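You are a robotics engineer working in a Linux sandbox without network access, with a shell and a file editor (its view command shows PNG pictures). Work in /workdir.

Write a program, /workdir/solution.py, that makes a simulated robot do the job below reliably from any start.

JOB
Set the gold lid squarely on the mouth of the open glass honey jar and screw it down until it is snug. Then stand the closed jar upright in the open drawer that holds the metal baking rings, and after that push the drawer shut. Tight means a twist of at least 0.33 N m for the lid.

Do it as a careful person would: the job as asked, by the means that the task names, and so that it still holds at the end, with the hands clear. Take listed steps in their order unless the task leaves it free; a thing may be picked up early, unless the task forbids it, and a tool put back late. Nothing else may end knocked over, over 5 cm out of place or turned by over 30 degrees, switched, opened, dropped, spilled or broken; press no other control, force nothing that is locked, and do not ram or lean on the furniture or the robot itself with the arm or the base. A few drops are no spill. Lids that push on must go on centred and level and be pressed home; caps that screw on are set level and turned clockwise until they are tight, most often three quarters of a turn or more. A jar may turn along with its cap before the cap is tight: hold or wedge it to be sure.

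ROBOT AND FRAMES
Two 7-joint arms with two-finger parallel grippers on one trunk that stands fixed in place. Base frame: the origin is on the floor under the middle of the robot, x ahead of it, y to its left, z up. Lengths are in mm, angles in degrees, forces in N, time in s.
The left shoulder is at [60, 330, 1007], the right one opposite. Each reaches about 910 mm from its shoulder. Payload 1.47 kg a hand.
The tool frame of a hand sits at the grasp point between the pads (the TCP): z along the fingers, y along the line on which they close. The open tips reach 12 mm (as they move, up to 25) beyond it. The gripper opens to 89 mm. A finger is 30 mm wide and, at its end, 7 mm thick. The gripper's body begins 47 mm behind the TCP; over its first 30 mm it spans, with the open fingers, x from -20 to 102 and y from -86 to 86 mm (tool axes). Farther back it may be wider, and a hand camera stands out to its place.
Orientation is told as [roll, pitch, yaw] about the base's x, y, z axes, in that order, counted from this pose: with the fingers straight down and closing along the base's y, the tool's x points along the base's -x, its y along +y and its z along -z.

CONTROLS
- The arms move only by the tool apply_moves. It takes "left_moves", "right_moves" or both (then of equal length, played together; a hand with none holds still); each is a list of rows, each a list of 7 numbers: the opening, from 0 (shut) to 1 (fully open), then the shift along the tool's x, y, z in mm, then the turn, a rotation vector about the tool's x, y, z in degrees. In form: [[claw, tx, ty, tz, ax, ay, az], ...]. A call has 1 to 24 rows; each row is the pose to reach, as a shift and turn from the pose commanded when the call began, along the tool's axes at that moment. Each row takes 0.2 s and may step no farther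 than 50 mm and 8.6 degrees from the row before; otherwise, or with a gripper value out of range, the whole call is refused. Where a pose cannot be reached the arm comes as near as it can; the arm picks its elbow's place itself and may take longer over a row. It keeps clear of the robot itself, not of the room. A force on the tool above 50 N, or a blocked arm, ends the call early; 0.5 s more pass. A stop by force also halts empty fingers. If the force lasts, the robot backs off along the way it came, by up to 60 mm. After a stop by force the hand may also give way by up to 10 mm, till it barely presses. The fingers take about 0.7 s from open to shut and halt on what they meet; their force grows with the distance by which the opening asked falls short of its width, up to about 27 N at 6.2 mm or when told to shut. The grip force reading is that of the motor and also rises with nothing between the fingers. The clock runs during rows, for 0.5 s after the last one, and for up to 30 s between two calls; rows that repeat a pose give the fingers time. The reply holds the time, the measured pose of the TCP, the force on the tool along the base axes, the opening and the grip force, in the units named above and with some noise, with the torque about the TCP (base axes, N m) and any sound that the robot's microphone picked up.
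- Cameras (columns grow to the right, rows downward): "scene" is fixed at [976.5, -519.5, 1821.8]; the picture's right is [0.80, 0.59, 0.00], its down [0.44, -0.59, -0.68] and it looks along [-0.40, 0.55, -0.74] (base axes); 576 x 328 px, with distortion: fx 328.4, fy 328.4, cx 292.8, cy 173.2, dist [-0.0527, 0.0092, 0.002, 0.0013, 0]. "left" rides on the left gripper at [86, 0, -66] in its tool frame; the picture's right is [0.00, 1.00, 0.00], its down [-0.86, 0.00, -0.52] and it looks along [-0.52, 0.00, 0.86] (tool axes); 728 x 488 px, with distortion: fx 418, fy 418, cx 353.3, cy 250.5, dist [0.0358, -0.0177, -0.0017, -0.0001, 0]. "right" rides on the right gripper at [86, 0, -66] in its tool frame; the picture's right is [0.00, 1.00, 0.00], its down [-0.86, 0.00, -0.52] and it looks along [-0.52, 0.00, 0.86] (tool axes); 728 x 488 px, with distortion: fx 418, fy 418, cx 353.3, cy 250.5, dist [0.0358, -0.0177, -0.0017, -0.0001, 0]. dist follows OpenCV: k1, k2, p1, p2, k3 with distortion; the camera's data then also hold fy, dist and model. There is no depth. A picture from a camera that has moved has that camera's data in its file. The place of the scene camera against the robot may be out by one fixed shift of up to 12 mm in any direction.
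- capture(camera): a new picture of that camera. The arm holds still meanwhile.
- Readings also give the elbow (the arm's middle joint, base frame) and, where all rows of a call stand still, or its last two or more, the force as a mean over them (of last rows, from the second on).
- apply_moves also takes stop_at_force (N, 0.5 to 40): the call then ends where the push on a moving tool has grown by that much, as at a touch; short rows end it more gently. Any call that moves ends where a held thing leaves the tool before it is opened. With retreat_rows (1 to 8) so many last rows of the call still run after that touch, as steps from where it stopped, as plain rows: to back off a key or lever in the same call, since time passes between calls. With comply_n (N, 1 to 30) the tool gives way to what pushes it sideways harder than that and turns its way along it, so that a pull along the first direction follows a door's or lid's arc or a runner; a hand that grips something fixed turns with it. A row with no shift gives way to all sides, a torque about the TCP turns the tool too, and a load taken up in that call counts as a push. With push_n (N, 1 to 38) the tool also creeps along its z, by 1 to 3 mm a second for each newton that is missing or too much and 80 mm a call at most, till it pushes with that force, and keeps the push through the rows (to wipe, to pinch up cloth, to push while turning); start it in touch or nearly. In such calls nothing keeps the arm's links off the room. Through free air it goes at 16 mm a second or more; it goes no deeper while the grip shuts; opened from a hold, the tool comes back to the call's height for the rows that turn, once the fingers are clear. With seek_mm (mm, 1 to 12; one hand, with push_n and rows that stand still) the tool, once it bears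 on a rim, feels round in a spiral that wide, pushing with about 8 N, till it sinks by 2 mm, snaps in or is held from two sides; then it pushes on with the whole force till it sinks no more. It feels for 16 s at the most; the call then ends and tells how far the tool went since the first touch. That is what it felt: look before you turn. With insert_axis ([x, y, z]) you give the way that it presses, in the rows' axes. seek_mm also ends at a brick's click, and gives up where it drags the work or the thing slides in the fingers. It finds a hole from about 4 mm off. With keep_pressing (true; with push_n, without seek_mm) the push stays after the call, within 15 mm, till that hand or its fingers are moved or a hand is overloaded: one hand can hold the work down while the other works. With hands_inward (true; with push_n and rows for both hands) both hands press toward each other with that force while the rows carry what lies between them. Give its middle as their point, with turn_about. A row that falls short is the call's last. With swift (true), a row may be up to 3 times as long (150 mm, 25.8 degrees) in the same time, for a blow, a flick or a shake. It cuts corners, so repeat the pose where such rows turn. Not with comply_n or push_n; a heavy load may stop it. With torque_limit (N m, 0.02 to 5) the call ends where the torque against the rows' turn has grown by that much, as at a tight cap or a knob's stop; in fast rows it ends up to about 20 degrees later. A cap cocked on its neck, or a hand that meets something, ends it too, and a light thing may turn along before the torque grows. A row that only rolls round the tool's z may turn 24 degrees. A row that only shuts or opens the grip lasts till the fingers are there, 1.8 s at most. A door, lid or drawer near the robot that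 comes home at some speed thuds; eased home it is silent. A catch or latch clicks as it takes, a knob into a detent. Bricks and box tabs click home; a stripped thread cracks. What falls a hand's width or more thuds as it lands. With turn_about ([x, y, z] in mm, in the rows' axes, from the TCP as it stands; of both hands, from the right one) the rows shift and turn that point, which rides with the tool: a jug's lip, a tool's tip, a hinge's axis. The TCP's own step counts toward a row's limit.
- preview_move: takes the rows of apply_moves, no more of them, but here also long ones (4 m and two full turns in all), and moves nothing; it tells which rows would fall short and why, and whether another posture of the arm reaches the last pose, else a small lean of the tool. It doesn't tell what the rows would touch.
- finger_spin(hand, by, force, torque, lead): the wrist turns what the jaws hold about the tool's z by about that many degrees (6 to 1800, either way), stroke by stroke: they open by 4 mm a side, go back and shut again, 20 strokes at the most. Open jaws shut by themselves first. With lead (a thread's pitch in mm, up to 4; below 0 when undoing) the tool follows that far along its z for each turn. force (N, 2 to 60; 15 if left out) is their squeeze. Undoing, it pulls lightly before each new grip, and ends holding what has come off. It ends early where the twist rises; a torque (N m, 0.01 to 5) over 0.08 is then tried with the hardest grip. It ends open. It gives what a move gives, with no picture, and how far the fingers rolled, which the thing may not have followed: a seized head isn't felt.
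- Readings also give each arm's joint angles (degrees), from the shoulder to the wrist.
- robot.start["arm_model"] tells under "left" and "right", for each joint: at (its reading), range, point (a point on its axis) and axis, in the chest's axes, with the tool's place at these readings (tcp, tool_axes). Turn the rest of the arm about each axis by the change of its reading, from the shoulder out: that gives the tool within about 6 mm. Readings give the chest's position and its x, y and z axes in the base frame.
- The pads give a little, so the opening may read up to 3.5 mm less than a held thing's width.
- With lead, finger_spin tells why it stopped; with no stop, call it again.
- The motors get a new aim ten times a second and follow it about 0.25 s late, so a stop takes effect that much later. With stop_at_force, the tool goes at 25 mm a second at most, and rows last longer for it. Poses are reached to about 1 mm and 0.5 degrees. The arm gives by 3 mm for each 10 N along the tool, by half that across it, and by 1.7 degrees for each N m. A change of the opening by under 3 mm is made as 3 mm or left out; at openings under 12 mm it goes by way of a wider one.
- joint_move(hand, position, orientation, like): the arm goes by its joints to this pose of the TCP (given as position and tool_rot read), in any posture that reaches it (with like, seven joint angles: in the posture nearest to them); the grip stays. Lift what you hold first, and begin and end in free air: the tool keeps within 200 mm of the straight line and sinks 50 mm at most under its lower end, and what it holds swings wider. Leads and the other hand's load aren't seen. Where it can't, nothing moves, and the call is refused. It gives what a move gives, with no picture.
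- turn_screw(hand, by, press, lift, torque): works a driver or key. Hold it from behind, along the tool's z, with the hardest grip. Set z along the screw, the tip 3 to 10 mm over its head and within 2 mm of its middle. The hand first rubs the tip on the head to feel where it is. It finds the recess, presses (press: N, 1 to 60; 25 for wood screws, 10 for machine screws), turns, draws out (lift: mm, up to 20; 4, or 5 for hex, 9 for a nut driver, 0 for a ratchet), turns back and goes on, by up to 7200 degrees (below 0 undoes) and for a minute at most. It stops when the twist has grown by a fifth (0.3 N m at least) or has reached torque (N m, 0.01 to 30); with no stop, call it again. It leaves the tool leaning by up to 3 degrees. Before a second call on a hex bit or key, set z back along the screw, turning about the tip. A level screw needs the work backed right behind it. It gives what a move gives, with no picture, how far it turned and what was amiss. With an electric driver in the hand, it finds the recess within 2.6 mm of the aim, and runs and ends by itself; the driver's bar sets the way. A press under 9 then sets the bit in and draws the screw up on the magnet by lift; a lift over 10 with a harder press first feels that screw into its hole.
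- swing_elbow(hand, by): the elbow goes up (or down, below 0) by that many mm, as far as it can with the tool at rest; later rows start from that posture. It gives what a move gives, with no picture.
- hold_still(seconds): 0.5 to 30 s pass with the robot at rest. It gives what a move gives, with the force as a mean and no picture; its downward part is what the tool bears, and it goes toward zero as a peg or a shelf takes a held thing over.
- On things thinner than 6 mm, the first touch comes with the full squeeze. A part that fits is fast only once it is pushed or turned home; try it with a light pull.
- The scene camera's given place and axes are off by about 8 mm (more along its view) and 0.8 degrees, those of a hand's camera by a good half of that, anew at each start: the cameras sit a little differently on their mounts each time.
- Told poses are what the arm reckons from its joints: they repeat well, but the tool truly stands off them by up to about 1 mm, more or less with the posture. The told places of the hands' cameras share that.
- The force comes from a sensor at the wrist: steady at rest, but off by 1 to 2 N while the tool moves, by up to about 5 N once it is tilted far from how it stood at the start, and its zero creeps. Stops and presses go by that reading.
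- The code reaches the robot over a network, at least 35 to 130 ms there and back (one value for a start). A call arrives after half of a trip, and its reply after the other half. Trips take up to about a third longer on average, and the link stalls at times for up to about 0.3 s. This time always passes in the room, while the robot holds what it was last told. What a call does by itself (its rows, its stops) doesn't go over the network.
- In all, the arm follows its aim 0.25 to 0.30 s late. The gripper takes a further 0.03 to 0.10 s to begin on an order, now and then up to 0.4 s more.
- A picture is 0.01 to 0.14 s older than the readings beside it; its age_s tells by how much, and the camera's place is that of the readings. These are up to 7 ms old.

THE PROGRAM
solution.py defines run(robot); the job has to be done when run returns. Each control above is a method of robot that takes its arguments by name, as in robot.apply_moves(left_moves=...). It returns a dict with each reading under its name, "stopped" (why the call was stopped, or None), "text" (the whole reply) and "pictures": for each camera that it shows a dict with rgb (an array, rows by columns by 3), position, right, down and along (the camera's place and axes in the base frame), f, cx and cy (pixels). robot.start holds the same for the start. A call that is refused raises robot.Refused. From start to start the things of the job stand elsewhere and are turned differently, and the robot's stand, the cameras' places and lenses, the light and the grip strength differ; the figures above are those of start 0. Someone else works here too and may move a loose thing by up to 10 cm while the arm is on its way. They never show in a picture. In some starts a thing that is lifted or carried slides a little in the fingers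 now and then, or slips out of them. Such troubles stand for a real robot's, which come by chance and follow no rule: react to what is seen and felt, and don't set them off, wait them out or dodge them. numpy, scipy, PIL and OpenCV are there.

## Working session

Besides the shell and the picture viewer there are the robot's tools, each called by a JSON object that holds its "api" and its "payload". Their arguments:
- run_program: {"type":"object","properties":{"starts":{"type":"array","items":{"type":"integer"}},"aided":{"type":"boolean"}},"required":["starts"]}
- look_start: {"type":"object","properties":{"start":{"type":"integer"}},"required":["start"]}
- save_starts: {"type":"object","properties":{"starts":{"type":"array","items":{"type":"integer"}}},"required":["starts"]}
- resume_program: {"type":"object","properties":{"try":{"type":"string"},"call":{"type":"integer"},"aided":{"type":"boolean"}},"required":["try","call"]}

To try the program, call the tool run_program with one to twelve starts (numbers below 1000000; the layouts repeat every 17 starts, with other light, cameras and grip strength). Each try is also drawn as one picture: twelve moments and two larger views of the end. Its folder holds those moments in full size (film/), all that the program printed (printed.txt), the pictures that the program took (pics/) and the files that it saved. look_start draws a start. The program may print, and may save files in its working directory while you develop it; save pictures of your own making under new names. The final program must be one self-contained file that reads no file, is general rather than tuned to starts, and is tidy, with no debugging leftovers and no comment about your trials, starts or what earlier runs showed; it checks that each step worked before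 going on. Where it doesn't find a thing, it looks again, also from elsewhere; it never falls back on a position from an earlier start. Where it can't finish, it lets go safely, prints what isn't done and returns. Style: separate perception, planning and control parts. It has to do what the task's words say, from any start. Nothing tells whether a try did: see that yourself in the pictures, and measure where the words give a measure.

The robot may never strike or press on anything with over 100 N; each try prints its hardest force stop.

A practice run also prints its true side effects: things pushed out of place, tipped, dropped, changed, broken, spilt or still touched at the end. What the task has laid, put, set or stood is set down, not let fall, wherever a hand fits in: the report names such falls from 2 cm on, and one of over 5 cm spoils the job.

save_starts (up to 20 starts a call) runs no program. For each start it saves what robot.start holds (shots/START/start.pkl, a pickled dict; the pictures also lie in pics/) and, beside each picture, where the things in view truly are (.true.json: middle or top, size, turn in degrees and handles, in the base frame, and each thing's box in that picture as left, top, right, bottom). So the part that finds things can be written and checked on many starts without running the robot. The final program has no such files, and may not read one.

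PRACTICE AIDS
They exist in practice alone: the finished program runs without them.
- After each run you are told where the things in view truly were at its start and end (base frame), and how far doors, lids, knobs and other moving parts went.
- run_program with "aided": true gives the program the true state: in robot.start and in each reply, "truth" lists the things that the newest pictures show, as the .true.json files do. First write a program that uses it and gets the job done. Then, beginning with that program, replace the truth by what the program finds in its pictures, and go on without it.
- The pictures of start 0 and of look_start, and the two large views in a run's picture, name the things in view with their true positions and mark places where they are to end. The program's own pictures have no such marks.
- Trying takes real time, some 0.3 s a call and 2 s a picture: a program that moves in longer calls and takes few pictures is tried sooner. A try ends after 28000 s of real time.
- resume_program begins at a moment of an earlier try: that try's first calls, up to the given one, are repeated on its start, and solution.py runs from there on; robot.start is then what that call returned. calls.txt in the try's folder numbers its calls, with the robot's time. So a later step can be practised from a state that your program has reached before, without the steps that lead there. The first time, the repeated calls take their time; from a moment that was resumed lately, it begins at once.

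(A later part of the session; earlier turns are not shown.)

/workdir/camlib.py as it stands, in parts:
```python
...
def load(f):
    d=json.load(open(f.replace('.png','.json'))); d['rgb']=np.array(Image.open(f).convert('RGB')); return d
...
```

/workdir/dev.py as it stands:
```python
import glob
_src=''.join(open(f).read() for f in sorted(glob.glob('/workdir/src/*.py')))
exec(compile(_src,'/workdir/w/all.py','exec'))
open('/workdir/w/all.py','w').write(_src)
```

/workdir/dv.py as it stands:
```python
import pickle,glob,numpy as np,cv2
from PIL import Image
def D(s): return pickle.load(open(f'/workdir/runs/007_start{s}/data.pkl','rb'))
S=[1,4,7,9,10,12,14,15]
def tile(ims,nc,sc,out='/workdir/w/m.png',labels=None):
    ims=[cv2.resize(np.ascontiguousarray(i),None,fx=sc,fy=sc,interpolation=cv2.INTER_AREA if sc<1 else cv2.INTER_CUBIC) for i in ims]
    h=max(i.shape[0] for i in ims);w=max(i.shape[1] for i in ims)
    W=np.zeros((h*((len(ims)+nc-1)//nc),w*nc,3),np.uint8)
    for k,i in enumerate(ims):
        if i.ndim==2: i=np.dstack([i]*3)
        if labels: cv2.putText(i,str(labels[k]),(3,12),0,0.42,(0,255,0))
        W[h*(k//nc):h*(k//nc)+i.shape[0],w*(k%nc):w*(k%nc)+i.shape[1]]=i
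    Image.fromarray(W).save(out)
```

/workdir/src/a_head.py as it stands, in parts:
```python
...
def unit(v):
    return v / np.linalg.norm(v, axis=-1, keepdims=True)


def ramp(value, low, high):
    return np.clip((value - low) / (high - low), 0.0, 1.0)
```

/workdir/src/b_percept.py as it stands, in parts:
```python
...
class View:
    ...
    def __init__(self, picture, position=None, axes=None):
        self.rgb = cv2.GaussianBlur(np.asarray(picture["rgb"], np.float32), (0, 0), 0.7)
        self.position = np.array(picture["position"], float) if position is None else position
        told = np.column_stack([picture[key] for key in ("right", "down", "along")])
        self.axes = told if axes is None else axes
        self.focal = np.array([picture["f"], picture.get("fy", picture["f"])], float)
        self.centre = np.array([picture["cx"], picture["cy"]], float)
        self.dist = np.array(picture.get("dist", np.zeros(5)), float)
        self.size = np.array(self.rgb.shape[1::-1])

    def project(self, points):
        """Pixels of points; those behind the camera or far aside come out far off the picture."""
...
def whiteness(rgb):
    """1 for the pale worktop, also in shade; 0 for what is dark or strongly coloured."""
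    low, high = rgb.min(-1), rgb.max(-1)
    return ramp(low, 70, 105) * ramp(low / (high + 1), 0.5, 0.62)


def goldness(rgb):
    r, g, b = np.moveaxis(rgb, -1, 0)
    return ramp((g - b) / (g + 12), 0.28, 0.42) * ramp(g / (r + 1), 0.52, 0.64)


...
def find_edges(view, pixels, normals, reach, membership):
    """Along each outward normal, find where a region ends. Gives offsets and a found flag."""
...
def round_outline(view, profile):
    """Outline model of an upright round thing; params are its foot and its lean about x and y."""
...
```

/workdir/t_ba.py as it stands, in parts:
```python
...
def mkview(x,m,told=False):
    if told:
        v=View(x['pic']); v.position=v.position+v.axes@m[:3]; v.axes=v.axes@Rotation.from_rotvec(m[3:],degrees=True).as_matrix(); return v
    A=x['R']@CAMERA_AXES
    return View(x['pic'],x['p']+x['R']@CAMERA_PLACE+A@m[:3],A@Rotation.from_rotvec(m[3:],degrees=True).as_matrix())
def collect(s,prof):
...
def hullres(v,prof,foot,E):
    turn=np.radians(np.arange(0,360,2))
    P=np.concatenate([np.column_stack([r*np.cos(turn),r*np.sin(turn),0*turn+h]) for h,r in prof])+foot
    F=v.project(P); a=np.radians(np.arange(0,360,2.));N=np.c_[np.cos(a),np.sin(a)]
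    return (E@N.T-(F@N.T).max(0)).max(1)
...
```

```bash
cd /workdir && cat > t_v.py <<'E'
from t_ba import *
ims=[]
for s,k in((7,4),(12,4),(14,7)):
    obs,lid=collect(s,LID_PROFILE); x,E,p,_=obs[k]
    v=mkview(x,np.zeros(6)); f,n=round_outline(v,LID_PROFILE)(p); px=f(p)
    c=px.mean(0).astype(int); o=c-105; sc=3
    im=cv2.resize(x['pic']['rgb'][o[1]:o[1]+210,o[0]:o[0]+210],None,fx=sc,fy=sc,interpolation=cv2.INTER_CUBIC)
    for u in px: cv2.circle(im,tuple(((u-o+.5)*sc).astype(int)),1,(0,0,255),-1)
    for u in E: cv2.circle(im,tuple(((u-o+.5)*sc).astype(int)),1,(255,0,0),-1)
    ims.append(im)
tile(ims,3,1)
E
python3 t_v.py
```

```text
(no output)
```

View /workdir/w/m.png

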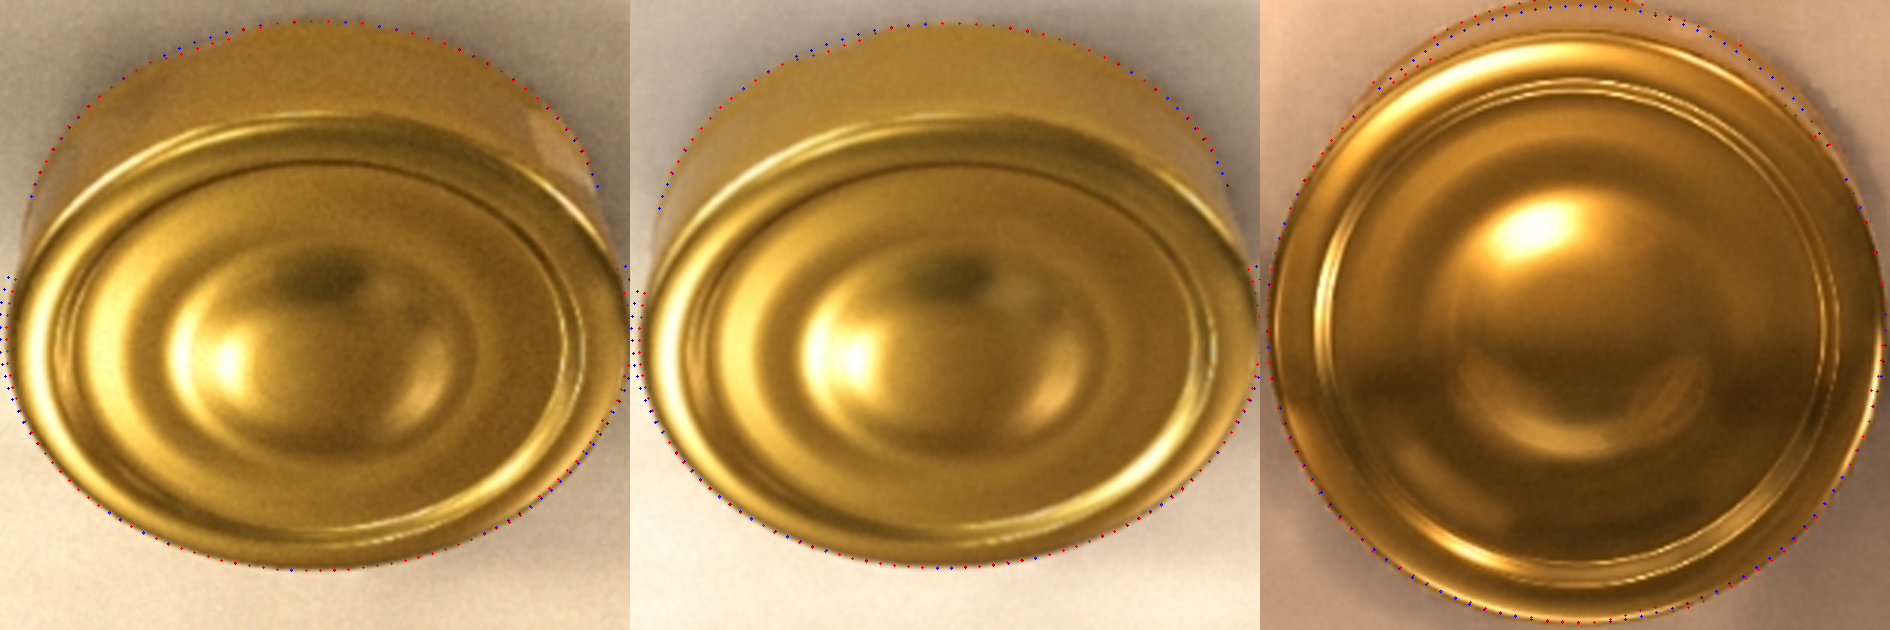

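```bash
cd /workdir && python3 - <<'E'
import re
s=open('src/b_percept.py').read()
s=s.replace('''        self.rgb = cv2.GaussianBlur(np.asarray(picture["rgb"], np.float32), (0, 0), 0.7)
''','''        self.rgb = balanced(cv2.GaussianBlur(np.asarray(picture["rgb"], np.float32), (0, 0), 0.7))
''')
s=s.replace('''def goldness(rgb):
    r, g, b = np.moveaxis(rgb, -1, 0)
    return ramp((g - b) / (g + 12), 0.28, 0.42) * ramp(g / (r + 1), 0.52, 0.64)
''','''def balanced(rgb):
    """Take out the colour cast, so that the worktop comes out grey."""
    pixels = rgb[::4, ::4].reshape(-1, 3)
    pale = pixels[(whiteness(pixels) > 0.9) & (pixels.max(1) > 150)]
    unclipped = pale[pale.max(1) < 250]
    pale = unclipped if len(unclipped) > 150 else pale
    tint = np.median(pale / pale[:, :1], 0) if len(pale) > 150 else np.array([1.0, 0.93, 0.83])
    return rgb / tint.astype(np.float32)


def goldness(rgb):
    r, g, b = np.moveaxis(rgb, -1, 0)
    return ramp((g - b) / (g + 12), 0.18, 0.36) * ramp(g / (r + 1), 0.56, 0.68)
''')
open('src/b_percept.py','w').write(s)
E
cat > t_ba2.py <<'E'
from t_ba import *
np.set_printoptions(suppress=True,linewidth=200)
prof=((0,29.4),(12,28.4),(13.5,27.3))
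res={}
for it in range(2):
  Q=[]
  for s in (7,9,10,12,14,15):
    obs,lid=collect(s,prof)
    base=[mkview(o[0],np.zeros(6)) for o in obs]; b0=[(v.position.copy(),v.axes.copy()) for v in base]
    def r(q):
        out=[]
        pr=((0,q[8]),(12,q[9]),(q[10],q[9]-1.2))
        for o,v,(P,A) in zip(obs,base,b0):
            v.position=P+A@q[:3]; v.axes=A@Rotation.from_rotvec(q[3:6],degrees=True).as_matrix()
            out.append(hullres(v,pr,np.r_[q[6:8],910],o[1]))
        return np.concatenate(out)
    q=least_squares(r,np.r_[np.zeros(6),lid[:2],29.4,28.4,13.5],loss='cauchy',f_scale=.7).x
    print(s,q.round(2),'med',np.median(abs(r(q))).round(2),'sup',np.round([o[3] for o in obs],1)); res[s]=q;Q.append(q)
  q=np.mean(Q,0); prof=((0,q[8]),(12,q[9]),(q[10],q[9]-1.2)); print(prof)
pickle.dump(res,open('w/ba.pkl','wb'))
E
python3 t_ba2.py | tail -7
```

```text
7 [ -2.57   0.56   3.67  -0.11   0.07  -0.2  537.31 353.42  29.5   28.68  13.6 ] med 0.41 sup [0.7 0.6 0.7 0.5 0.8 0.7 0.9 0.7 0.7]
9 [ -4.99   3.   -10.76   0.03   0.2    0.04 607.8  282.93  29.41  28.36  11.27] med 0.37 sup [0.7 0.8 0.9 0.8 0.8 0.8 0.9 0.5 0.8]
10 [  2.87   0.12  -1.47   0.06   0.05  -0.28 537.22 353.47  29.32  28.52  13.48] med 0.48 sup [0.7 0.6 0.8 0.5 0.9 0.7 0.8 0.6 0.6]
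12 [ -5.22  -0.88   3.06   0.21   0.39  -0.02 537.8  353.19  29.31  28.69  13.74] med 0.48 sup [0.7 0.6 0.6 0.5 0.9 0.7 0.9 0.6 0.7]
14 [  5.42  -1.05   6.24  -0.69   0.01  -0.09 537.37 353.62  29.65  28.9   13.74] med 0.44 sup [0.6 0.6 0.8 0.9 0.8 0.7 0.9 0.7 0.7]
15 [  0.75  -4.29  -0.76  -0.53  -0.15   0.22 608.17 283.05  29.51  28.75  13.61] med 0.47 sup [0.7 0.7 0.8 0.6 0.8 0.7 0.9 0.7 0.8]
((0, np.float64(29.449043192786508)), (12, np.float64(28.647852278107383)), (np.float64(13.239637753495048), np.float64(27.447852278107383)))
```

```bash
cd /workdir && sed -i 's/^LID_PROFILE = .*/LID_PROFILE = ((0.0, 29.45), (12.0, 28.7), (13.6, 27.5))/' src/a_head.py && cat > t_f2.py <<'E'
from t_ba import *
np.set_printoptions(suppress=True,linewidth=200)
ba=pickle.load(open('w/ba.pkl','rb'))
def dark(rgb): return 1-ramp(rgb.min(-1),80,130)
def model(d):
    E=(((d[0],0,-20),(d[0],0,6)),((-10,0,d[1]),(10,0,d[1])),((15,3.5,d[2]),(15,6,d[2])),((16,d[3],8),(16,d[3],1)))
    P=np.concatenate([np.linspace(a,b,8) for a,b in E]); T=np.repeat([unit(np.subtract(b,a)) for a,b in E],8,0)
    return P,T
d0=np.array([-15,11.,12,7.2]); ims=[]
for s in ba:
    X=[x for x in D(s) if x['tag']=='lid'][:7]
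    x=dict(X[0]); x['pic']=dict(x['pic']); x['pic']['rgb']=np.median([y['pic']['rgb'] for y in X],0)
    v=mkview(x,ba[s][:6]); out=[]
    for sg in(-1,1):
        def pix(d,e=0):
            P,T=model(d); P=(P+e*T+[0,x['gap']/2,0])*[1,sg,1]
            return v.project(P@x['R'].T+x['p'])
        px=pix(d0); t=unit(pix(d0,.1)-px); n=t[:,::-1]*[1,-1]; n*=np.sign(((px-px.mean(0))*n).sum(1))[:,None]
        off,f=find_edges(v,px,n,9,dark); E=px+n*off[:,None]
        r=least_squares(lambda d:(((pix(d)-E)*n).sum(1))[f],d0,loss='cauchy',f_scale=.4); out+=[r.x.round(2),np.abs(r.fun).mean().round(2),f.mean()]
    print(s,*out)
E
python3 t_f2.py
```

```text
7 [-14.84  11.17  11.     6.85] 0.04 0.875 [-13.72  11.14  11.72   7.37] 0.09 0.875
9 [-15.11  11.76  11.1    6.58] 0.04 0.96875 [-15.08  11.85  11.14   6.55] 0.03 0.96875
10 [-15.33  11.69  10.94   6.47] 0.06 0.875 [-14.18  11.56  11.57   6.94] 0.08 0.875
12 [-14.08  11.83  12.04   7.01] 0.05 0.84375 [-14.4   12.06  12.12   6.97] 0.06 0.84375
14 [-13.9   10.66  11.28   7.51] 0.04 0.84375 [-13.42  10.64  11.6    7.63] 0.05 0.84375
15 [-14.11  10.91  11.22   7.13] 0.03 0.84375 [-13.29  10.65  11.48   7.46] 0.06 0.875
```

```bash
cd /workdir && ls -la . src w && cat src/a_head.py src/b_percept.py && cat dev.py kin.py
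```

```text
.:
total 96
drwxr-xr-x  9 agent agent 4096 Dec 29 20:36 .
drwxr-xr-x 22 root  root  4096 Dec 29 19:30 ..
drwxr-xr-x  2 agent agent 4096 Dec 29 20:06 __pycache__
-rw-r--r--  1 agent agent 1017 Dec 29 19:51 camlib.py
-rw-r--r--  1 agent agent  178 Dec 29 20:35 dev.py
-rw-r--r--  1 agent agent  726 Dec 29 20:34 dv.py
-rw-r--r--  1 agent agent 2765 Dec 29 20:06 kin.py
-rw-r--r--  1 agent agent 1907 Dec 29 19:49 lib0.py
-rw-r--r--  1 agent agent 2896 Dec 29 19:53 lib1.py
-rw-r--r--  1 agent agent  498 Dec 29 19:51 mont.py
-rw-r--r--  1 agent agent 1104 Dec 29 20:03 ortho.py
drwxr-xr-x  2 agent agent 4096 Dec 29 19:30 pics
drwxr-xr-x 15 agent agent 4096 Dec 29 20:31 runs
drwxr-xr-x 19 agent agent 4096 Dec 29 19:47 shots
-rw-r--r--  1 agent agent 2082 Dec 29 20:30 solution.py
drwxr-xr-x  2 agent agent 4096 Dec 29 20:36 src
drwxr-xr-x  3 agent agent 4096 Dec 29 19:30 start0
-rw-r--r--  1 agent agent  701 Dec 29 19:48 summ.py
-rw-r--r--  1 agent agent 1994 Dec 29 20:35 t_ba.py
-rw-r--r--  1 agent agent  940 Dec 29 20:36 t_ba2.py
-rw-r--r--  1 agent agent  938 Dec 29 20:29 t_f.py
-rw-r--r--  1 agent agent 1136 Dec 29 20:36 t_f2.py
-rw-r--r--  1 agent agent  531 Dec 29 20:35 t_v.py
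drwxr-xr-x  2 agent agent 4096 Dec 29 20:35 w

src:
total 20
drwxr-xr-x 2 agent agent 4096 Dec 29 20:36 .
drwxr-xr-x 9 agent agent 4096 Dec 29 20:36 ..
-rw-r--r-- 1 agent agent 1445 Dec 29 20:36 a_head.py
-rw-r--r-- 1 agent agent 6514 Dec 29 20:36 b_percept.py

w:
total 12412
drwxr-xr-x 2 agent agent    4096 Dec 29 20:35 .
drwxr-xr-x 9 agent agent    4096 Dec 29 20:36 ..
-rw-r--r-- 1 agent agent    7959 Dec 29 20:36 all.py
-rw-r--r-- 1 agent agent     842 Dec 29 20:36 ba.pkl
-rw-r--r-- 1 agent agent 3392909 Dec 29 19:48 hands0.png
-rw-r--r-- 1 agent agent 3395287 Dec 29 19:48 hands1.png
-rw-r--r-- 1 agent agent 1073647 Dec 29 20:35 m.png
-rw-r--r-- 1 agent agent 2605666 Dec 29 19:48 scenes0.png
-rw-r--r-- 1 agent agent 2211774 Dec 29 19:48 scenes1.png
"""Close the honey jar with its lid, stand it in the open drawer and push the drawer shut.

One hand (the holder) grips the jar from the side while the other (the capper) sets the lid on
and screws it down. Lengths are in mm, angles in degrees, forces in N, twists in N m.
"""
from dataclasses import dataclass, replace
from itertools import product

import cv2
import numpy as np
from scipy.optimize import least_squares
from scipy.spatial.transform import Rotation

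UP = np.array([0.0, 0.0, 1.0])
SIDES = ("left", "right")

# Shapes of the things, as (height, radius) from their foot upward.
LID_PROFILE = ((0.0, 29.45), (12.0, 28.7), (13.6, 27.5))
JAR_PROFILE = ((1.0, 32.5), (5.0, 35.0), (61.0, 35.0), (79.0, 28.5), (94.5, 28.0), (96.0, 27.0))
LID_HEIGHT, LID_RADIUS = 14.0, 29.7
JAR_HEIGHT, JAR_RADIUS = 96.0, 35.0

# The hand: its camera's mount and the straight edges that a finger shows to that camera.
FULL_GAP = 89.0
CAMERA_PLACE = np.array([86.0, 0.0, -65.5])
CAMERA_AXES = np.array([[0.0, -0.856, -0.517], [1.0, 0.0, 0.0], [0.0, -0.517, 0.856]])
FINGER_EDGES = (((-15.0, 0.0, -22.0), (-15.0, 0.0, 7.0)),
                ((-11.0, 0.0, 11.0), (11.0, 0.0, 11.0)),
                ((15.5, 3.0, 11.5), (15.5, 6.5, 11.5)),
                ((16.0, 7.2, 8.0), (16.0, 7.2, 1.0)))


def unit(v):
    return v / np.linalg.norm(v, axis=-1, keepdims=True)


def ramp(value, low, high):
    return np.clip((value - low) / (high - low), 0.0, 1.0)


# ------------------------------------------------------------------------------------------------
# Perception
# ------------------------------------------------------------------------------------------------

class View:
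    """A picture together with the place and the lens of the camera that took it."""

    def __init__(self, picture, position=None, axes=None):
        self.rgb = balanced(cv2.GaussianBlur(np.asarray(picture["rgb"], np.float32), (0, 0), 0.7))
        self.position = np.array(picture["position"], float) if position is None else position
        told = np.column_stack([picture[key] for key in ("right", "down", "along")])
        self.axes = told if axes is None else axes
        self.focal = np.array([picture["f"], picture.get("fy", picture["f"])], float)
        self.centre = np.array([picture["cx"], picture["cy"]], float)
        self.dist = np.array(picture.get("dist", np.zeros(5)), float)
        self.size = np.array(self.rgb.shape[1::-1])

    def project(self, points):
        """Pixels of points; those behind the camera or far aside come out far off the picture."""
        local = (points - self.position) @ self.axes
        x, y = np.moveaxis(local[..., :2] / np.maximum(local[..., 2:], 1.0), -1, 0)
        k1, k2, p1, p2, k3 = self.dist
        r2 = np.minimum(x * x + y * y, 2.0)
        gain = 1 + r2 * (k1 + r2 * (k2 + r2 * k3))
        near = r2 < 2.0
        u = x * gain + near * (2 * p1 * x * y + p2 * (r2 + 2 * x * x))
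        v = y * gain + near * (2 * p2 * x * y + p1 * (r2 + 2 * y * y))
        return np.stack([u, v], -1) * self.focal + self.centre

    def rays(self, pixels):
        plain = (np.reshape(pixels, (-1, 1, 2)) - self.centre) / self.focal
        plain = cv2.undistortPoints(plain, np.eye(3), self.dist)[:, 0]
        return unit(np.column_stack([plain, np.ones(len(plain))]) @ self.axes.T)

    def on_level(self, pixels, z):
        """Where the rays through these pixels meet the level plane at height z."""
        rays = self.rays(pixels)
        return self.position + rays * (z - self.position[2]) / np.minimum(rays[:, 2:], -0.02)

    def contains(self, pixels, margin=1):
        return np.all((pixels >= margin) & (pixels < self.size - 1 - margin), axis=-1)

    def sample(self, pixels, image=None):
        grid = np.clip(pixels, -5, self.size + 5).astype(np.float32)
        image = self.rgb if image is None else image
        return cv2.remap(image, grid, None, cv2.INTER_LINEAR, borderMode=cv2.BORDER_REPLICATE)


def whiteness(rgb):
    """1 for the pale worktop, also in shade; 0 for what is dark or strongly coloured."""
    low, high = rgb.min(-1), rgb.max(-1)
    return ramp(low, 70, 105) * ramp(low / (high + 1), 0.5, 0.62)


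def balanced(rgb):
    """Take out the colour cast, so that the worktop comes out grey."""
    pixels = rgb[::4, ::4].reshape(-1, 3)
    pale = pixels[(whiteness(pixels) > 0.9) & (pixels.max(1) > 150)]
    unclipped = pale[pale.max(1) < 250]
    pale = unclipped if len(unclipped) > 150 else pale
    tint = np.median(pale / pale[:, :1], 0) if len(pale) > 150 else np.array([1.0, 0.93, 0.83])
    return rgb / tint.astype(np.float32)


def goldness(rgb):
    r, g, b = np.moveaxis(rgb, -1, 0)
    return ramp((g - b) / (g + 12), 0.18, 0.36) * ramp(g / (r + 1), 0.56, 0.68)


def redness(rgb):
    r, g, b = np.moveaxis(rgb, -1, 0)
    return ramp((r - np.maximum(g, b)) / (r + 12), 0.25, 0.42)


def find_edges(view, pixels, normals, reach, membership):
    """Along each outward normal, find where a region ends. Gives offsets and a found flag."""
    steps = np.arange(-reach - 4, reach + 4.1, 0.5)
    tracks = pixels[:, None] + normals[:, None] * steps[:, None]
    colours = view.sample(tracks)
    member = membership(colours)
    window = np.r_[np.ones(6), np.zeros(3), -np.ones(6)][None] / 6
    drop = cv2.filter2D(member.astype(np.float32), -1, window, borderType=cv2.BORDER_REPLICATE)
    slope = np.linalg.norm(np.gradient(colours, axis=1), axis=-1)
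    strength = slope * np.maximum(drop, 0) * view.contains(tracks, 3)
    best = strength[:, 8:-8].argmax(1) + 8
    rows = np.arange(len(pixels))[:, None]
    around = best[:, None] + np.arange(-3, 4)
    peak = slope[rows, around]
    weights = np.maximum(peak - 0.5 * peak.max(1, keepdims=True), 1e-6)
    offsets = (weights * steps[around]).sum(1) / weights.sum(1)
    return offsets, (drop[rows[:, 0], best] > 0.3) & (strength[rows[:, 0], best] > 1.5)


def fit_outline(view, outline, guess, spread, reaches, membership):
    """Fit a model to the edges of a region.

    outline(params) gives a function from params to the pixels of the model's outline, and the
    outward normals there. Returns the params and, for each point, whether an edge confirms it.
    """
    guess = params = np.array(guess, float)
    for reach in reaches:
        pixels_of, normals = outline(params)
        pixels = pixels_of(params)
        offsets, found = find_edges(view, pixels, normals, reach, membership)
        if found.sum() < 8:
            return params, np.zeros(len(found), bool)
        edges = pixels + normals * offsets[:, None]

        def misses(p):
            return ((pixels_of(p) - edges) * normals).sum(1)

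        def residuals(p):
            miss = misses(p)[found] / (0.2 * reach)
            return np.r_[np.sign(miss) * np.sqrt(np.log1p(miss ** 2)), 0.5 * (p - guess) / spread]

        params = least_squares(residuals, params, method="lm", max_nfev=200).x
    return params, found & (np.abs(misses(params)) < 0.5 * reaches[-1])


def round_outline(view, profile):
    """Outline model of an upright round thing; params are its foot and its lean about x and y."""
    turn = np.radians(np.arange(0, 360, 3))
    shape = np.concatenate([np.column_stack([r * np.cos(turn), r * np.sin(turn), 0 * turn + h])
                            for h, r in profile])
    tangents = np.cross(UP, unit(shape * [1, 1, 0]))

    def pixels(points, p):
        lean = Rotation.from_rotvec([p[3], p[4], 0], degrees=True)
        return view.project(lean.apply(points) + p[:3])

    def outline(params):
        flat = pixels(shape, params)
        hull = cv2.convexHull(flat.astype(np.float32), returnPoints=False)[:, 0]
        along = unit(pixels(shape[hull] + 0.1 * tangents[hull], params) - flat[hull] + 1e-9)
        normals = along[:, ::-1] * [1, -1]
        normals *= np.sign(((flat[hull] - flat[hull].mean(0)) * normals).sum(1))[:, None]
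        return (lambda p: pixels(shape[hull], p)), normals

    return outline

import glob
_src=''.join(open(f).read() for f in sorted(glob.glob('/workdir/src/*.py')))
exec(compile(_src,'/workdir/w/all.py','exec'))
open('/workdir/w/all.py','w').write(_src)
import numpy as np
from scipy.spatial.transform import Rotation
def tool_axes(heading, tilt):
    h, t = np.broadcast_arrays(np.radians(heading), np.radians(tilt))
    x = np.stack([np.cos(h)*np.cos(t), np.sin(h)*np.cos(t), np.sin(t)], -1)
    y = np.stack([np.sin(h), -np.cos(h), np.zeros_like(h)], -1)
    return np.stack([x, y, np.cross(x, y)], -1)
class ArmModel:
    def __init__(self, start, side):
        m = start["arm_model"][side]
        chest, axes = np.array(start["chest position"]), np.array(start["chest axes"]).T
        self.at = np.array(m["at"], float)
        self.low, self.high = np.array(m["range"], float).T
        self.points = chest + np.array(m["point"]) @ axes.T
        self.axes = np.array(m["axis"]) @ axes.T
        self.axes /= np.linalg.norm(self.axes, axis=1, keepdims=True)
        self.tcp = chest + axes @ np.array(m["tcp"])
        self.tool = Rotation.from_matrix(axes @ np.array(m["tool_axes"]).T).as_matrix()
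        self.shoulder = self.points[0]
        self.hand = np.sign(self.axes[0, 2])
        self.cross = np.array([np.cross(np.eye(3), a) for a in self.axes])
    def forward(self, q):
        turn = np.radians(q - self.at)
        rot = np.broadcast_to(np.eye(3), (len(q), 3, 3)); shift = np.zeros((len(q), 3))
        points, axes = [], []
        for j, k in enumerate(self.cross):
            points.append(rot @ self.points[j] + shift); axes.append(rot @ self.axes[j])
            s, c = np.sin(turn[:, j, None, None]), np.cos(turn[:, j, None, None])
            rot = rot @ (np.eye(3) + s * k + (1 - c) * (k @ k))
            shift = points[-1] - rot @ self.points[j]
        return rot @ self.tcp + shift, rot @ self.tool, np.stack(points, 1), np.stack(axes, 1)
    def seed(self, position, heading):
        off = position - self.shoulder
        az = np.degrees(np.arctan2(off[:, 1], off[:, 0]))
        q = np.tile([0., 10, 0, 90, 0, 50, 0], (len(position), 1))
        q[:, 0] = self.hand * az
        q[:, 6] = -self.hand * ((heading - az + 180) % 360 - 180)
        return q
    def solve(self, position, axes, q, steps=40):
        q = q.copy()
        for _ in range(steps):
            tcp, tool, pts, ax = self.forward(q)
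            err = np.hstack([(position - tcp) / 300, Rotation.from_matrix(axes @ tool.transpose(0, 2, 1)).as_rotvec()])
            jac = np.concatenate([np.cross(ax, tcp[:, None] - pts) / 300, ax], 2)
            jac[:, 2] *= 0.2
            d = (jac @ np.linalg.solve(jac.transpose(0, 2, 1) @ jac + 1e-3 * np.eye(6), err[..., None]))[..., 0]
            d[:, 2] *= 0.2
            d = np.degrees(d); d *= np.minimum(1, 15 / (np.abs(d).max(1, keepdims=True) + 1e-9))
            q = np.clip(q + d, self.low, self.high)
        return q, np.linalg.norm(err, axis=1) * 300
```

```bash
cd /workdir && cat lib1.py dv.py t_ba.py t_f2.py mont.py ortho.py camlib.py; cat solution.py; ls runs; ls shots/0 shots/0/pics
```

```text
import numpy as np, pickle
from scipy.spatial.transform import Rotation as Rot
R0=np.diag([-1.,1,-1])
SH={'left':np.array([60,330,1007.]),'right':np.array([60,-330,1007.])}
def rpy2R(r): return Rot.from_euler('xyz',r,degrees=True).as_matrix()@R0
def R2rpy(R): return Rot.from_matrix(R@R0).as_euler('xyz',degrees=True)
def toolR(psi,tau=0): return Rot.from_euler('ZY',[psi,-tau],degrees=True).as_matrix()@np.diag([1.,-1,-1])
def wrap(a): return (a+180)%360-180
class H:
    def __init__(s,robot,h):
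        s.r=robot;s.h=h;s.last=robot.start;s.claw=1.0 if s.last[h+'_finger_gap']>85 else 0.0
    def g(s,k): return np.array(s.last[s.h+'_'+k],float)
    @property
    def p(s): return s.g('position')
    @property
    def R(s): return rpy2R(s.g('tool_rot'))
    @property
    def psi(s):
        y=s.R[:,1]; return np.degrees(np.arctan2(y[0],-y[1]))
    @property
    def tau(s):
        R=s.R; a=np.radians(s.psi); return np.degrees(np.arctan2(R[0,2]*np.cos(a)+R[1,2]*np.sin(a),-R[2,2]))
    def az(s,p): d=np.array(p)-SH[s.h]; return np.degrees(np.arctan2(d[1],d[0]))
    def show(s,tag):
        l=s.last
        extra=[x for x in l['text'].split('\n') if not x.startswith(('left_','right_','chest','clock','left joints','right joints'))]
        print(f"{s.h[0]} {tag} t{l['clock']} p{s.g('position')} psi{s.psi:.1f} tau{s.tau:.1f} F{s.g('contact_force')} T{s.g('wrist_torque')} gap{s.g('finger_gap')} gf{s.g('grip_force')} q{np.round(s.g('joint angles')).astype(int)}",extra or '')
    def raw(s,rows,tag='raw',**kw):
        s.last=s.r.apply_moves(**{s.h+'_moves':[[float(x) for x in r] for r in rows]},**kw); s.claw=rows[-1][0]
        if tag: s.show(tag)
        return s.last
    def call(s,name,**kw):
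        s.last=getattr(s.r,name)(**kw); s.show(name); return s.last
    def go(s,p,psi=None,tau=None,step=35,tag='go',**kw):
        p=np.array(p,float); p0=s.p; psi0=s.psi; tau0=s.tau
        psi=psi0 if psi is None else psi; tau=tau0 if tau is None else tau
        j7=s.g('joint angles')[6]; rho0=wrap(psi0-s.az(p0)); 
        sg=1 if s.h=='left' else -1
        rho0=rho0+360*np.round((sg*j7-rho0)/360)
        dpsi=wrap(psi-s.az(p))-rho0+s.az(p)-s.az(p0)
        n=int(max(1,np.ceil(np.linalg.norm(p-p0)/step),np.ceil(np.hypot(dpsi,tau-tau0)/8)))
        way=[(p0+(p-p0)*k/n,toolR(psi0+dpsi*k/n,tau0+(tau-tau0)*k/n)) for k in range(1,n+1)]
        while way:
            pa,Ra=s.p,s.R
            rows=[[s.claw,*(Ra.T@(q-pa)),*Rot.from_matrix(Ra.T@R).as_rotvec(degrees=True)] for q,R in way[:20]]
            way=way[20:]
            if not way: rows.append(rows[-1])
            s.raw(rows,None,**kw)
            if s.last['stopped']: break
        s.show(tag); return s.last
    def grip(s,c): return s.raw([[c,0,0,0,0,0,0]],'grip')
    def cap(s,c=None):
        r=s.r.capture(camera=c or s.h); return r
def T(rep,name):
    return [t for t in rep['truth'] if t['name']==name]
import pickle,glob,numpy as np,cv2
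from PIL import Image
def D(s): return pickle.load(open(f'/workdir/runs/007_start{s}/data.pkl','rb'))
S=[1,4,7,9,10,12,14,15]
def tile(ims,nc,sc,out='/workdir/w/m.png',labels=None):
    ims=[cv2.resize(np.ascontiguousarray(i),None,fx=sc,fy=sc,interpolation=cv2.INTER_AREA if sc<1 else cv2.INTER_CUBIC) for i in ims]
    h=max(i.shape[0] for i in ims);w=max(i.shape[1] for i in ims)
    W=np.zeros((h*((len(ims)+nc-1)//nc),w*nc,3),np.uint8)
    for k,i in enumerate(ims):
        if i.ndim==2: i=np.dstack([i]*3)
        if labels: cv2.putText(i,str(labels[k]),(3,12),0,0.42,(0,255,0))
        W[h*(k//nc):h*(k//nc)+i.shape[0],w*(k%nc):w*(k%nc)+i.shape[1]]=i
    Image.fromarray(W).save(out)
from dev import *
from dv import *
def mkview(x,m,told=False):
    if told:
        v=View(x['pic']); v.position=v.position+v.axes@m[:3]; v.axes=v.axes@Rotation.from_rotvec(m[3:],degrees=True).as_matrix(); return v
    A=x['R']@CAMERA_AXES
    return View(x['pic'],x['p']+x['R']@CAMERA_PLACE+A@m[:3],A@Rotation.from_rotvec(m[3:],degrees=True).as_matrix())
def collect(s,prof):
    obs=[]
    for x in D(s):
        if x['tag']!='lid': continue
        lid=np.array([t for t in x['truth'] if t['name']=='lid'][0]['centre'])-[0,0,7]
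        v=mkview(x,np.zeros(6)); o=round_outline(v,prof)
        p,ok=fit_outline(v,o,[*lid,0,0],np.array([10,10,10,.01,.01]),(24,10,4,2),goldness)
        f,n=o(p); px=f(p); off,found=find_edges(v,px,n,2,goldness)
        obs.append((x,(px+n*off[:,None])[found],p,ok.mean()))
    return obs,lid
def hullres(v,prof,foot,E):
    turn=np.radians(np.arange(0,360,2))
    P=np.concatenate([np.column_stack([r*np.cos(turn),r*np.sin(turn),0*turn+h]) for h,r in prof])+foot
    F=v.project(P); a=np.radians(np.arange(0,360,2.));N=np.c_[np.cos(a),np.sin(a)]
    return (E@N.T-(F@N.T).max(0)).max(1)
if __name__=='__main__':
  res={}
  for s in (7,9,10,12,14,15):
    obs,lid=collect(s,LID_PROFILE)
    for told in(False,True):
        base=[mkview(o[0],np.zeros(6),told) for o in obs]; b0=[(v.position.copy(),v.axes.copy()) for v in base]
        def r(q):
            out=[]
            prof=((0,q[9]),(q[10],q[9]),(q[10]+1.5,q[9]-1.1))
            for o,v,(P,A) in zip(obs,base,b0):
                v.position=P+A@q[:3]; v.axes=A@Rotation.from_rotvec(q[3:6],degrees=True).as_matrix()
                out.append(hullres(v,prof,q[6:9],o[1]))
            return np.concatenate(out+[[(q[8]-910)*10]])
        q=least_squares(r,np.r_[np.zeros(6),lid,29.7,12],loss='soft_l1',f_scale=.5).x
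        print(s,told,q.round(2),'rms',np.sqrt(np.mean(r(q)**2)).round(2),'sup',np.round(min(o[3] for o in obs),2))
        if not told: res[s]=q
  pickle.dump(res,open('w/ba.pkl','wb'))
from t_ba import *
np.set_printoptions(suppress=True,linewidth=200)
ba=pickle.load(open('w/ba.pkl','rb'))
def dark(rgb): return 1-ramp(rgb.min(-1),80,130)
def model(d):
    E=(((d[0],0,-20),(d[0],0,6)),((-10,0,d[1]),(10,0,d[1])),((15,3.5,d[2]),(15,6,d[2])),((16,d[3],8),(16,d[3],1)))
    P=np.concatenate([np.linspace(a,b,8) for a,b in E]); T=np.repeat([unit(np.subtract(b,a)) for a,b in E],8,0)
    return P,T
d0=np.array([-15,11.,12,7.2]); ims=[]
for s in ba:
    X=[x for x in D(s) if x['tag']=='lid'][:7]
    x=dict(X[0]); x['pic']=dict(x['pic']); x['pic']['rgb']=np.median([y['pic']['rgb'] for y in X],0)
    v=mkview(x,ba[s][:6]); out=[]
    for sg in(-1,1):
        def pix(d,e=0):
            P,T=model(d); P=(P+e*T+[0,x['gap']/2,0])*[1,sg,1]
            return v.project(P@x['R'].T+x['p'])
        px=pix(d0); t=unit(pix(d0,.1)-px); n=t[:,::-1]*[1,-1]; n*=np.sign(((px-px.mean(0))*n).sum(1))[:,None]
        off,f=find_edges(v,px,n,9,dark); E=px+n*off[:,None]
        r=least_squares(lambda d:(((pix(d)-E)*n).sum(1))[f],d0,loss='cauchy',f_scale=.4); out+=[r.x.round(2),np.abs(r.fun).mean().round(2),f.mean()]
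    print(s,*out)
import sys
from PIL import Image, ImageDraw
out=sys.argv[1]; nc=int(sys.argv[2]); sc=float(sys.argv[3]); fs=sys.argv[4:]
ims=[Image.open(f).convert('RGB') for f in fs]
w=int(max(i.width for i in ims)*sc); h=int(max(i.height for i in ims)*sc)
W=Image.new('RGB',(w*nc,h*((len(ims)+nc-1)//nc)))
for k,(i,f) in enumerate(zip(ims,fs)):
    i=i.resize((int(i.width*sc),int(i.height*sc)),Image.LANCZOS); ImageDraw.Draw(i).text((3,3),f[-28:],fill=(0,255,0))
    W.paste(i,(w*(k%nc),h*(k//nc)))
W.save(out)
from camlib import *
from lib1 import rpy2R
import cv2
def ortho(p,O,A,B,ra,rb,sc=4,grid=20):
    a=np.arange(ra[0],ra[1],1/sc); b=np.arange(rb[1],rb[0],-1/sc)
    aa,bb=np.meshgrid(a,b); X=np.array(O)+aa[...,None]*np.array(A)+bb[...,None]*np.array(B)
    uv=proj(p,X.reshape(-1,3)).reshape(*aa.shape,2).astype(np.float32)
    im=cv2.remap(p['rgb'],uv[...,0],uv[...,1],cv2.INTER_CUBIC)
    for g in range(int(np.ceil(ra[0]/grid))*grid,ra[1],grid):
        x=int((g-ra[0])*sc); im[::4,x]=(0,255,0); cv2.putText(im,str(g),(x+2,12),0,0.4,(0,255,255))
    for g in range(int(np.ceil(rb[0]/grid))*grid+grid,rb[1],grid):
        y=int((rb[1]-g)*sc); im[y,::4]=(0,255,0); cv2.putText(im,str(g),(2,y-2),0,0.4,(0,255,255))
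    return im
if __name__=='__main__':
    p=load('runs/002_start0/pics/019_right.png'); R=rpy2R([0,0,-45])
    i1=ortho(p,[560,300,1150],R[:,0],-R[:,2],(-100,140),(-30,200),3)
    d=np.array([646,410,0])-np.array(p['position']);d[2]=0;d/=np.linalg.norm(d)
    i2=ortho(p,[646,410,910],[d[1],-d[0],0],[0,0,1],(-60,60),(-10,105),6,10)
    Image.fromarray(np.hstack([i1,i2])).save('w/m.png')
import numpy as np, cv2, json, pickle
from PIL import Image
def load(f):
    d=json.load(open(f.replace('.png','.json'))); d['rgb']=np.array(Image.open(f).convert('RGB')); return d
def KM(p): return np.array([[p['f'],0,p['cx']],[0,p['fy'],p['cy']],[0,0,1.]])
def AX(p): return np.array([p['right'],p['down'],p['along']],float).T
def ray(p,uv):
    x=cv2.undistortPoints(np.array(uv,float).reshape(-1,1,2),KM(p),np.array(p['dist'],float)).reshape(-1,2)
    d=np.c_[x,np.ones(len(x))]@AX(p).T
    return d/np.linalg.norm(d,axis=1,keepdims=True)
def onz(p,uv,z):
    d=ray(p,uv); c=np.array(p['position']); return c+d*((z-c[2])/d[:,2])[:,None]
def proj(p,X):
    Y=(np.array(X,float).reshape(-1,3)-np.array(p['position']))@AX(p)
    return cv2.projectPoints(Y,np.zeros(3),np.zeros(3),KM(p),np.array(p['dist'],float))[0].reshape(-1,2)
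def tri(obs):
    A=np.zeros((3,3));b=np.zeros(3)
    for p,uv in obs:
        d=ray(p,uv)[0];M=np.eye(3)-np.outer(d,d);A+=M;b+=M@np.array(p['position'])
    return np.linalg.solve(A,b)
import sys,pickle
sys.path.insert(0,'/workdir')
def run(robot):
    from lib1 import H,T,np,R2rpy,toolR
    from kin import ArmModel,tool_axes
    L=H(robot,'left'); Rr=H(robot,'right')
    M={h:ArmModel(robot.start,h) for h in('left','right')}
    data=[]
    def jm(A,p,psi,tau):
        a=M[A.h];P=np.array([p],float);q,e=a.solve(P,tool_axes(np.array([psi]),np.array([tau])),a.seed(P,psi))
        if e[0]>2: print('unreachable',p); return False
        try: A.last=robot.joint_move(hand=A.h,position=list(map(float,p)),orientation=list(map(float,R2rpy(toolR(psi,tau)))),like=list(map(float,q[0])))
        except robot.Refused as x: print('refused',x); return False
        return True
    def shot(A,tag):
        A.last=robot.hold_still(seconds=0.5)
        r=A.cap(); data.append(dict(tag=tag,side=A.h,p=A.p,R=A.R,gap=A.g('finger_gap'),pic=r['pictures'][A.h],truth=r['truth'])); return r
    dr=T(robot.start,'u tin drawer')[0]; a=np.radians(dr['yaw']+90); n=np.array([np.cos(a),np.sin(a),0]);u=np.array([-n[1],n[0],0]); D=np.array([*dr['top'][:2],0.])
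    Z=np.array([0,0,1.]); lid=D+94*n+425*u; hn=np.degrees(a)
    jar=np.array([*T(robot.start,'honey jar')[0]['centre'][:2],0.])
    jm(L,lid+1130*Z,L.az(lid),0); r=shot(L,'lidfar'); 
    if T(r,'lid'): print(lid,T(r,'lid')[0]['centre'])
    if np.linalg.norm(jar-lid)>190:
      for dz,dp,tau in((1040,0,0),(1040,120,0),(1040,-120,0),(945,-120,0),(945,-40,0),(945,40,0),(945,120,0),(945,0,25),(1040,0,30)):
        L.go(lid+dz*Z,L.az(lid)+dp,tau,tag='lid'); shot(L,'lid')
    L.go(L.p*[1,1,0]+1130*Z)
    for dz,tau in((1130,35),(1040,35),(1012,35)):
        L.go(jar+dz*Z,L.az(jar),tau,tag='jar'); r=shot(L,'jar')
        if np.linalg.norm(np.array(T(r,'honey jar')[0]['centre'][:2])-jar[:2])>3: print('JAR MOVED'); break
    L.go(L.p*[1,1,0]+1130*Z); L.go([400,450,1200],20,0)
    G=D-150*n+175*u
    for dn,dz,tau in((-40,1180,30),(-40,1050,30),(-30,1000,20)):
        if jm(Rr,G+dn*n+dz*Z,hn,tau): shot(Rr,'drawer')
    if jm(Rr,D+0*n+200*u+1130*Z,hn,50): shot(Rr,'white')
    pickle.dump(data,open('data.pkl','wb'))
002_start0
003_start8
004_start8
005_start13
006_start13
007_start1
007_start10
007_start12
007_start14
007_start15
007_start4
007_start7
007_start9
shots/0:
pics
start.pkl

shots/0/pics:
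000_left.json
000_left.png
000_left.true.json
000_right.json
000_right.png
000_right.true.json
000_scene.json
000_scene.png
000_scene.true.json
```

```bash
cd /workdir && python3 - <<'E'
from dv import *
X=D(9)
print([ (x['tag'],x['side']) for x in X])
tile([X[i]['pic']['rgb'] for i in (0,1,4,10,11,12,13,14,16)],3,0.7)
E
cat shots/0/pics/000_scene.true.json | head -c 3000
```

```text
[('lidfar', 'left'), ('lid', 'left'), ('lid', 'left'), ('lid', 'left'), ('lid', 'left'), ('lid', 'left'), ('lid', 'left'), ('lid', 'left'), ('lid', 'left'), ('lid', 'left'), ('jar', 'left'), ('jar', 'left'), ('jar', 'left'), ('drawer', 'right'), ('drawer', 'right'), ('drawer', 'right'), ('white', 'right')]
{"time_s": 0.0, "things": [{"name": "honey jar", "centre": [646.0, 410.0, 958.0], "size": [70.0, 70.0, 96.0], "yaw": 127.0, "tilt": 0, "foot_top_z": [910.0, 1006.0], "box": [355, 128, 376, 157]}, {"name": "u tin drawer", "top": [842.0, -84.0, 739.0], "size": [506.0, 451.0], "yaw": -45.0}, {"name": "mould drawer", "centre": [795.0, -131.0, 766.0], "handles": [[645.0, -281.0, 772.0]], "moves": "slides", "axis": [-0.71, -0.71, 0.0], "now": 200.0, "shut_open": [0.0, 380.0], "box": [250, 216, 337, 355]}, {"name": "night light", "centre": [635.0, 770.0, 980.0], "size": [36.0, 42.0, 94.0], "yaw": -45.0, "tilt": 90, "foot_top_z": [959.0, 1001.0], "box": [390, 88, 409, 100]}, {"name": "potted lemon tree", "centre": [682.0, 851.0, 1281.0], "size": [140.0, 272.0, 422.0], "yaw": -135.0, "tilt": 0, "foot_top_z": [1070.0, 1492.0], "box": [411, -6, 469, 78]}]}
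```

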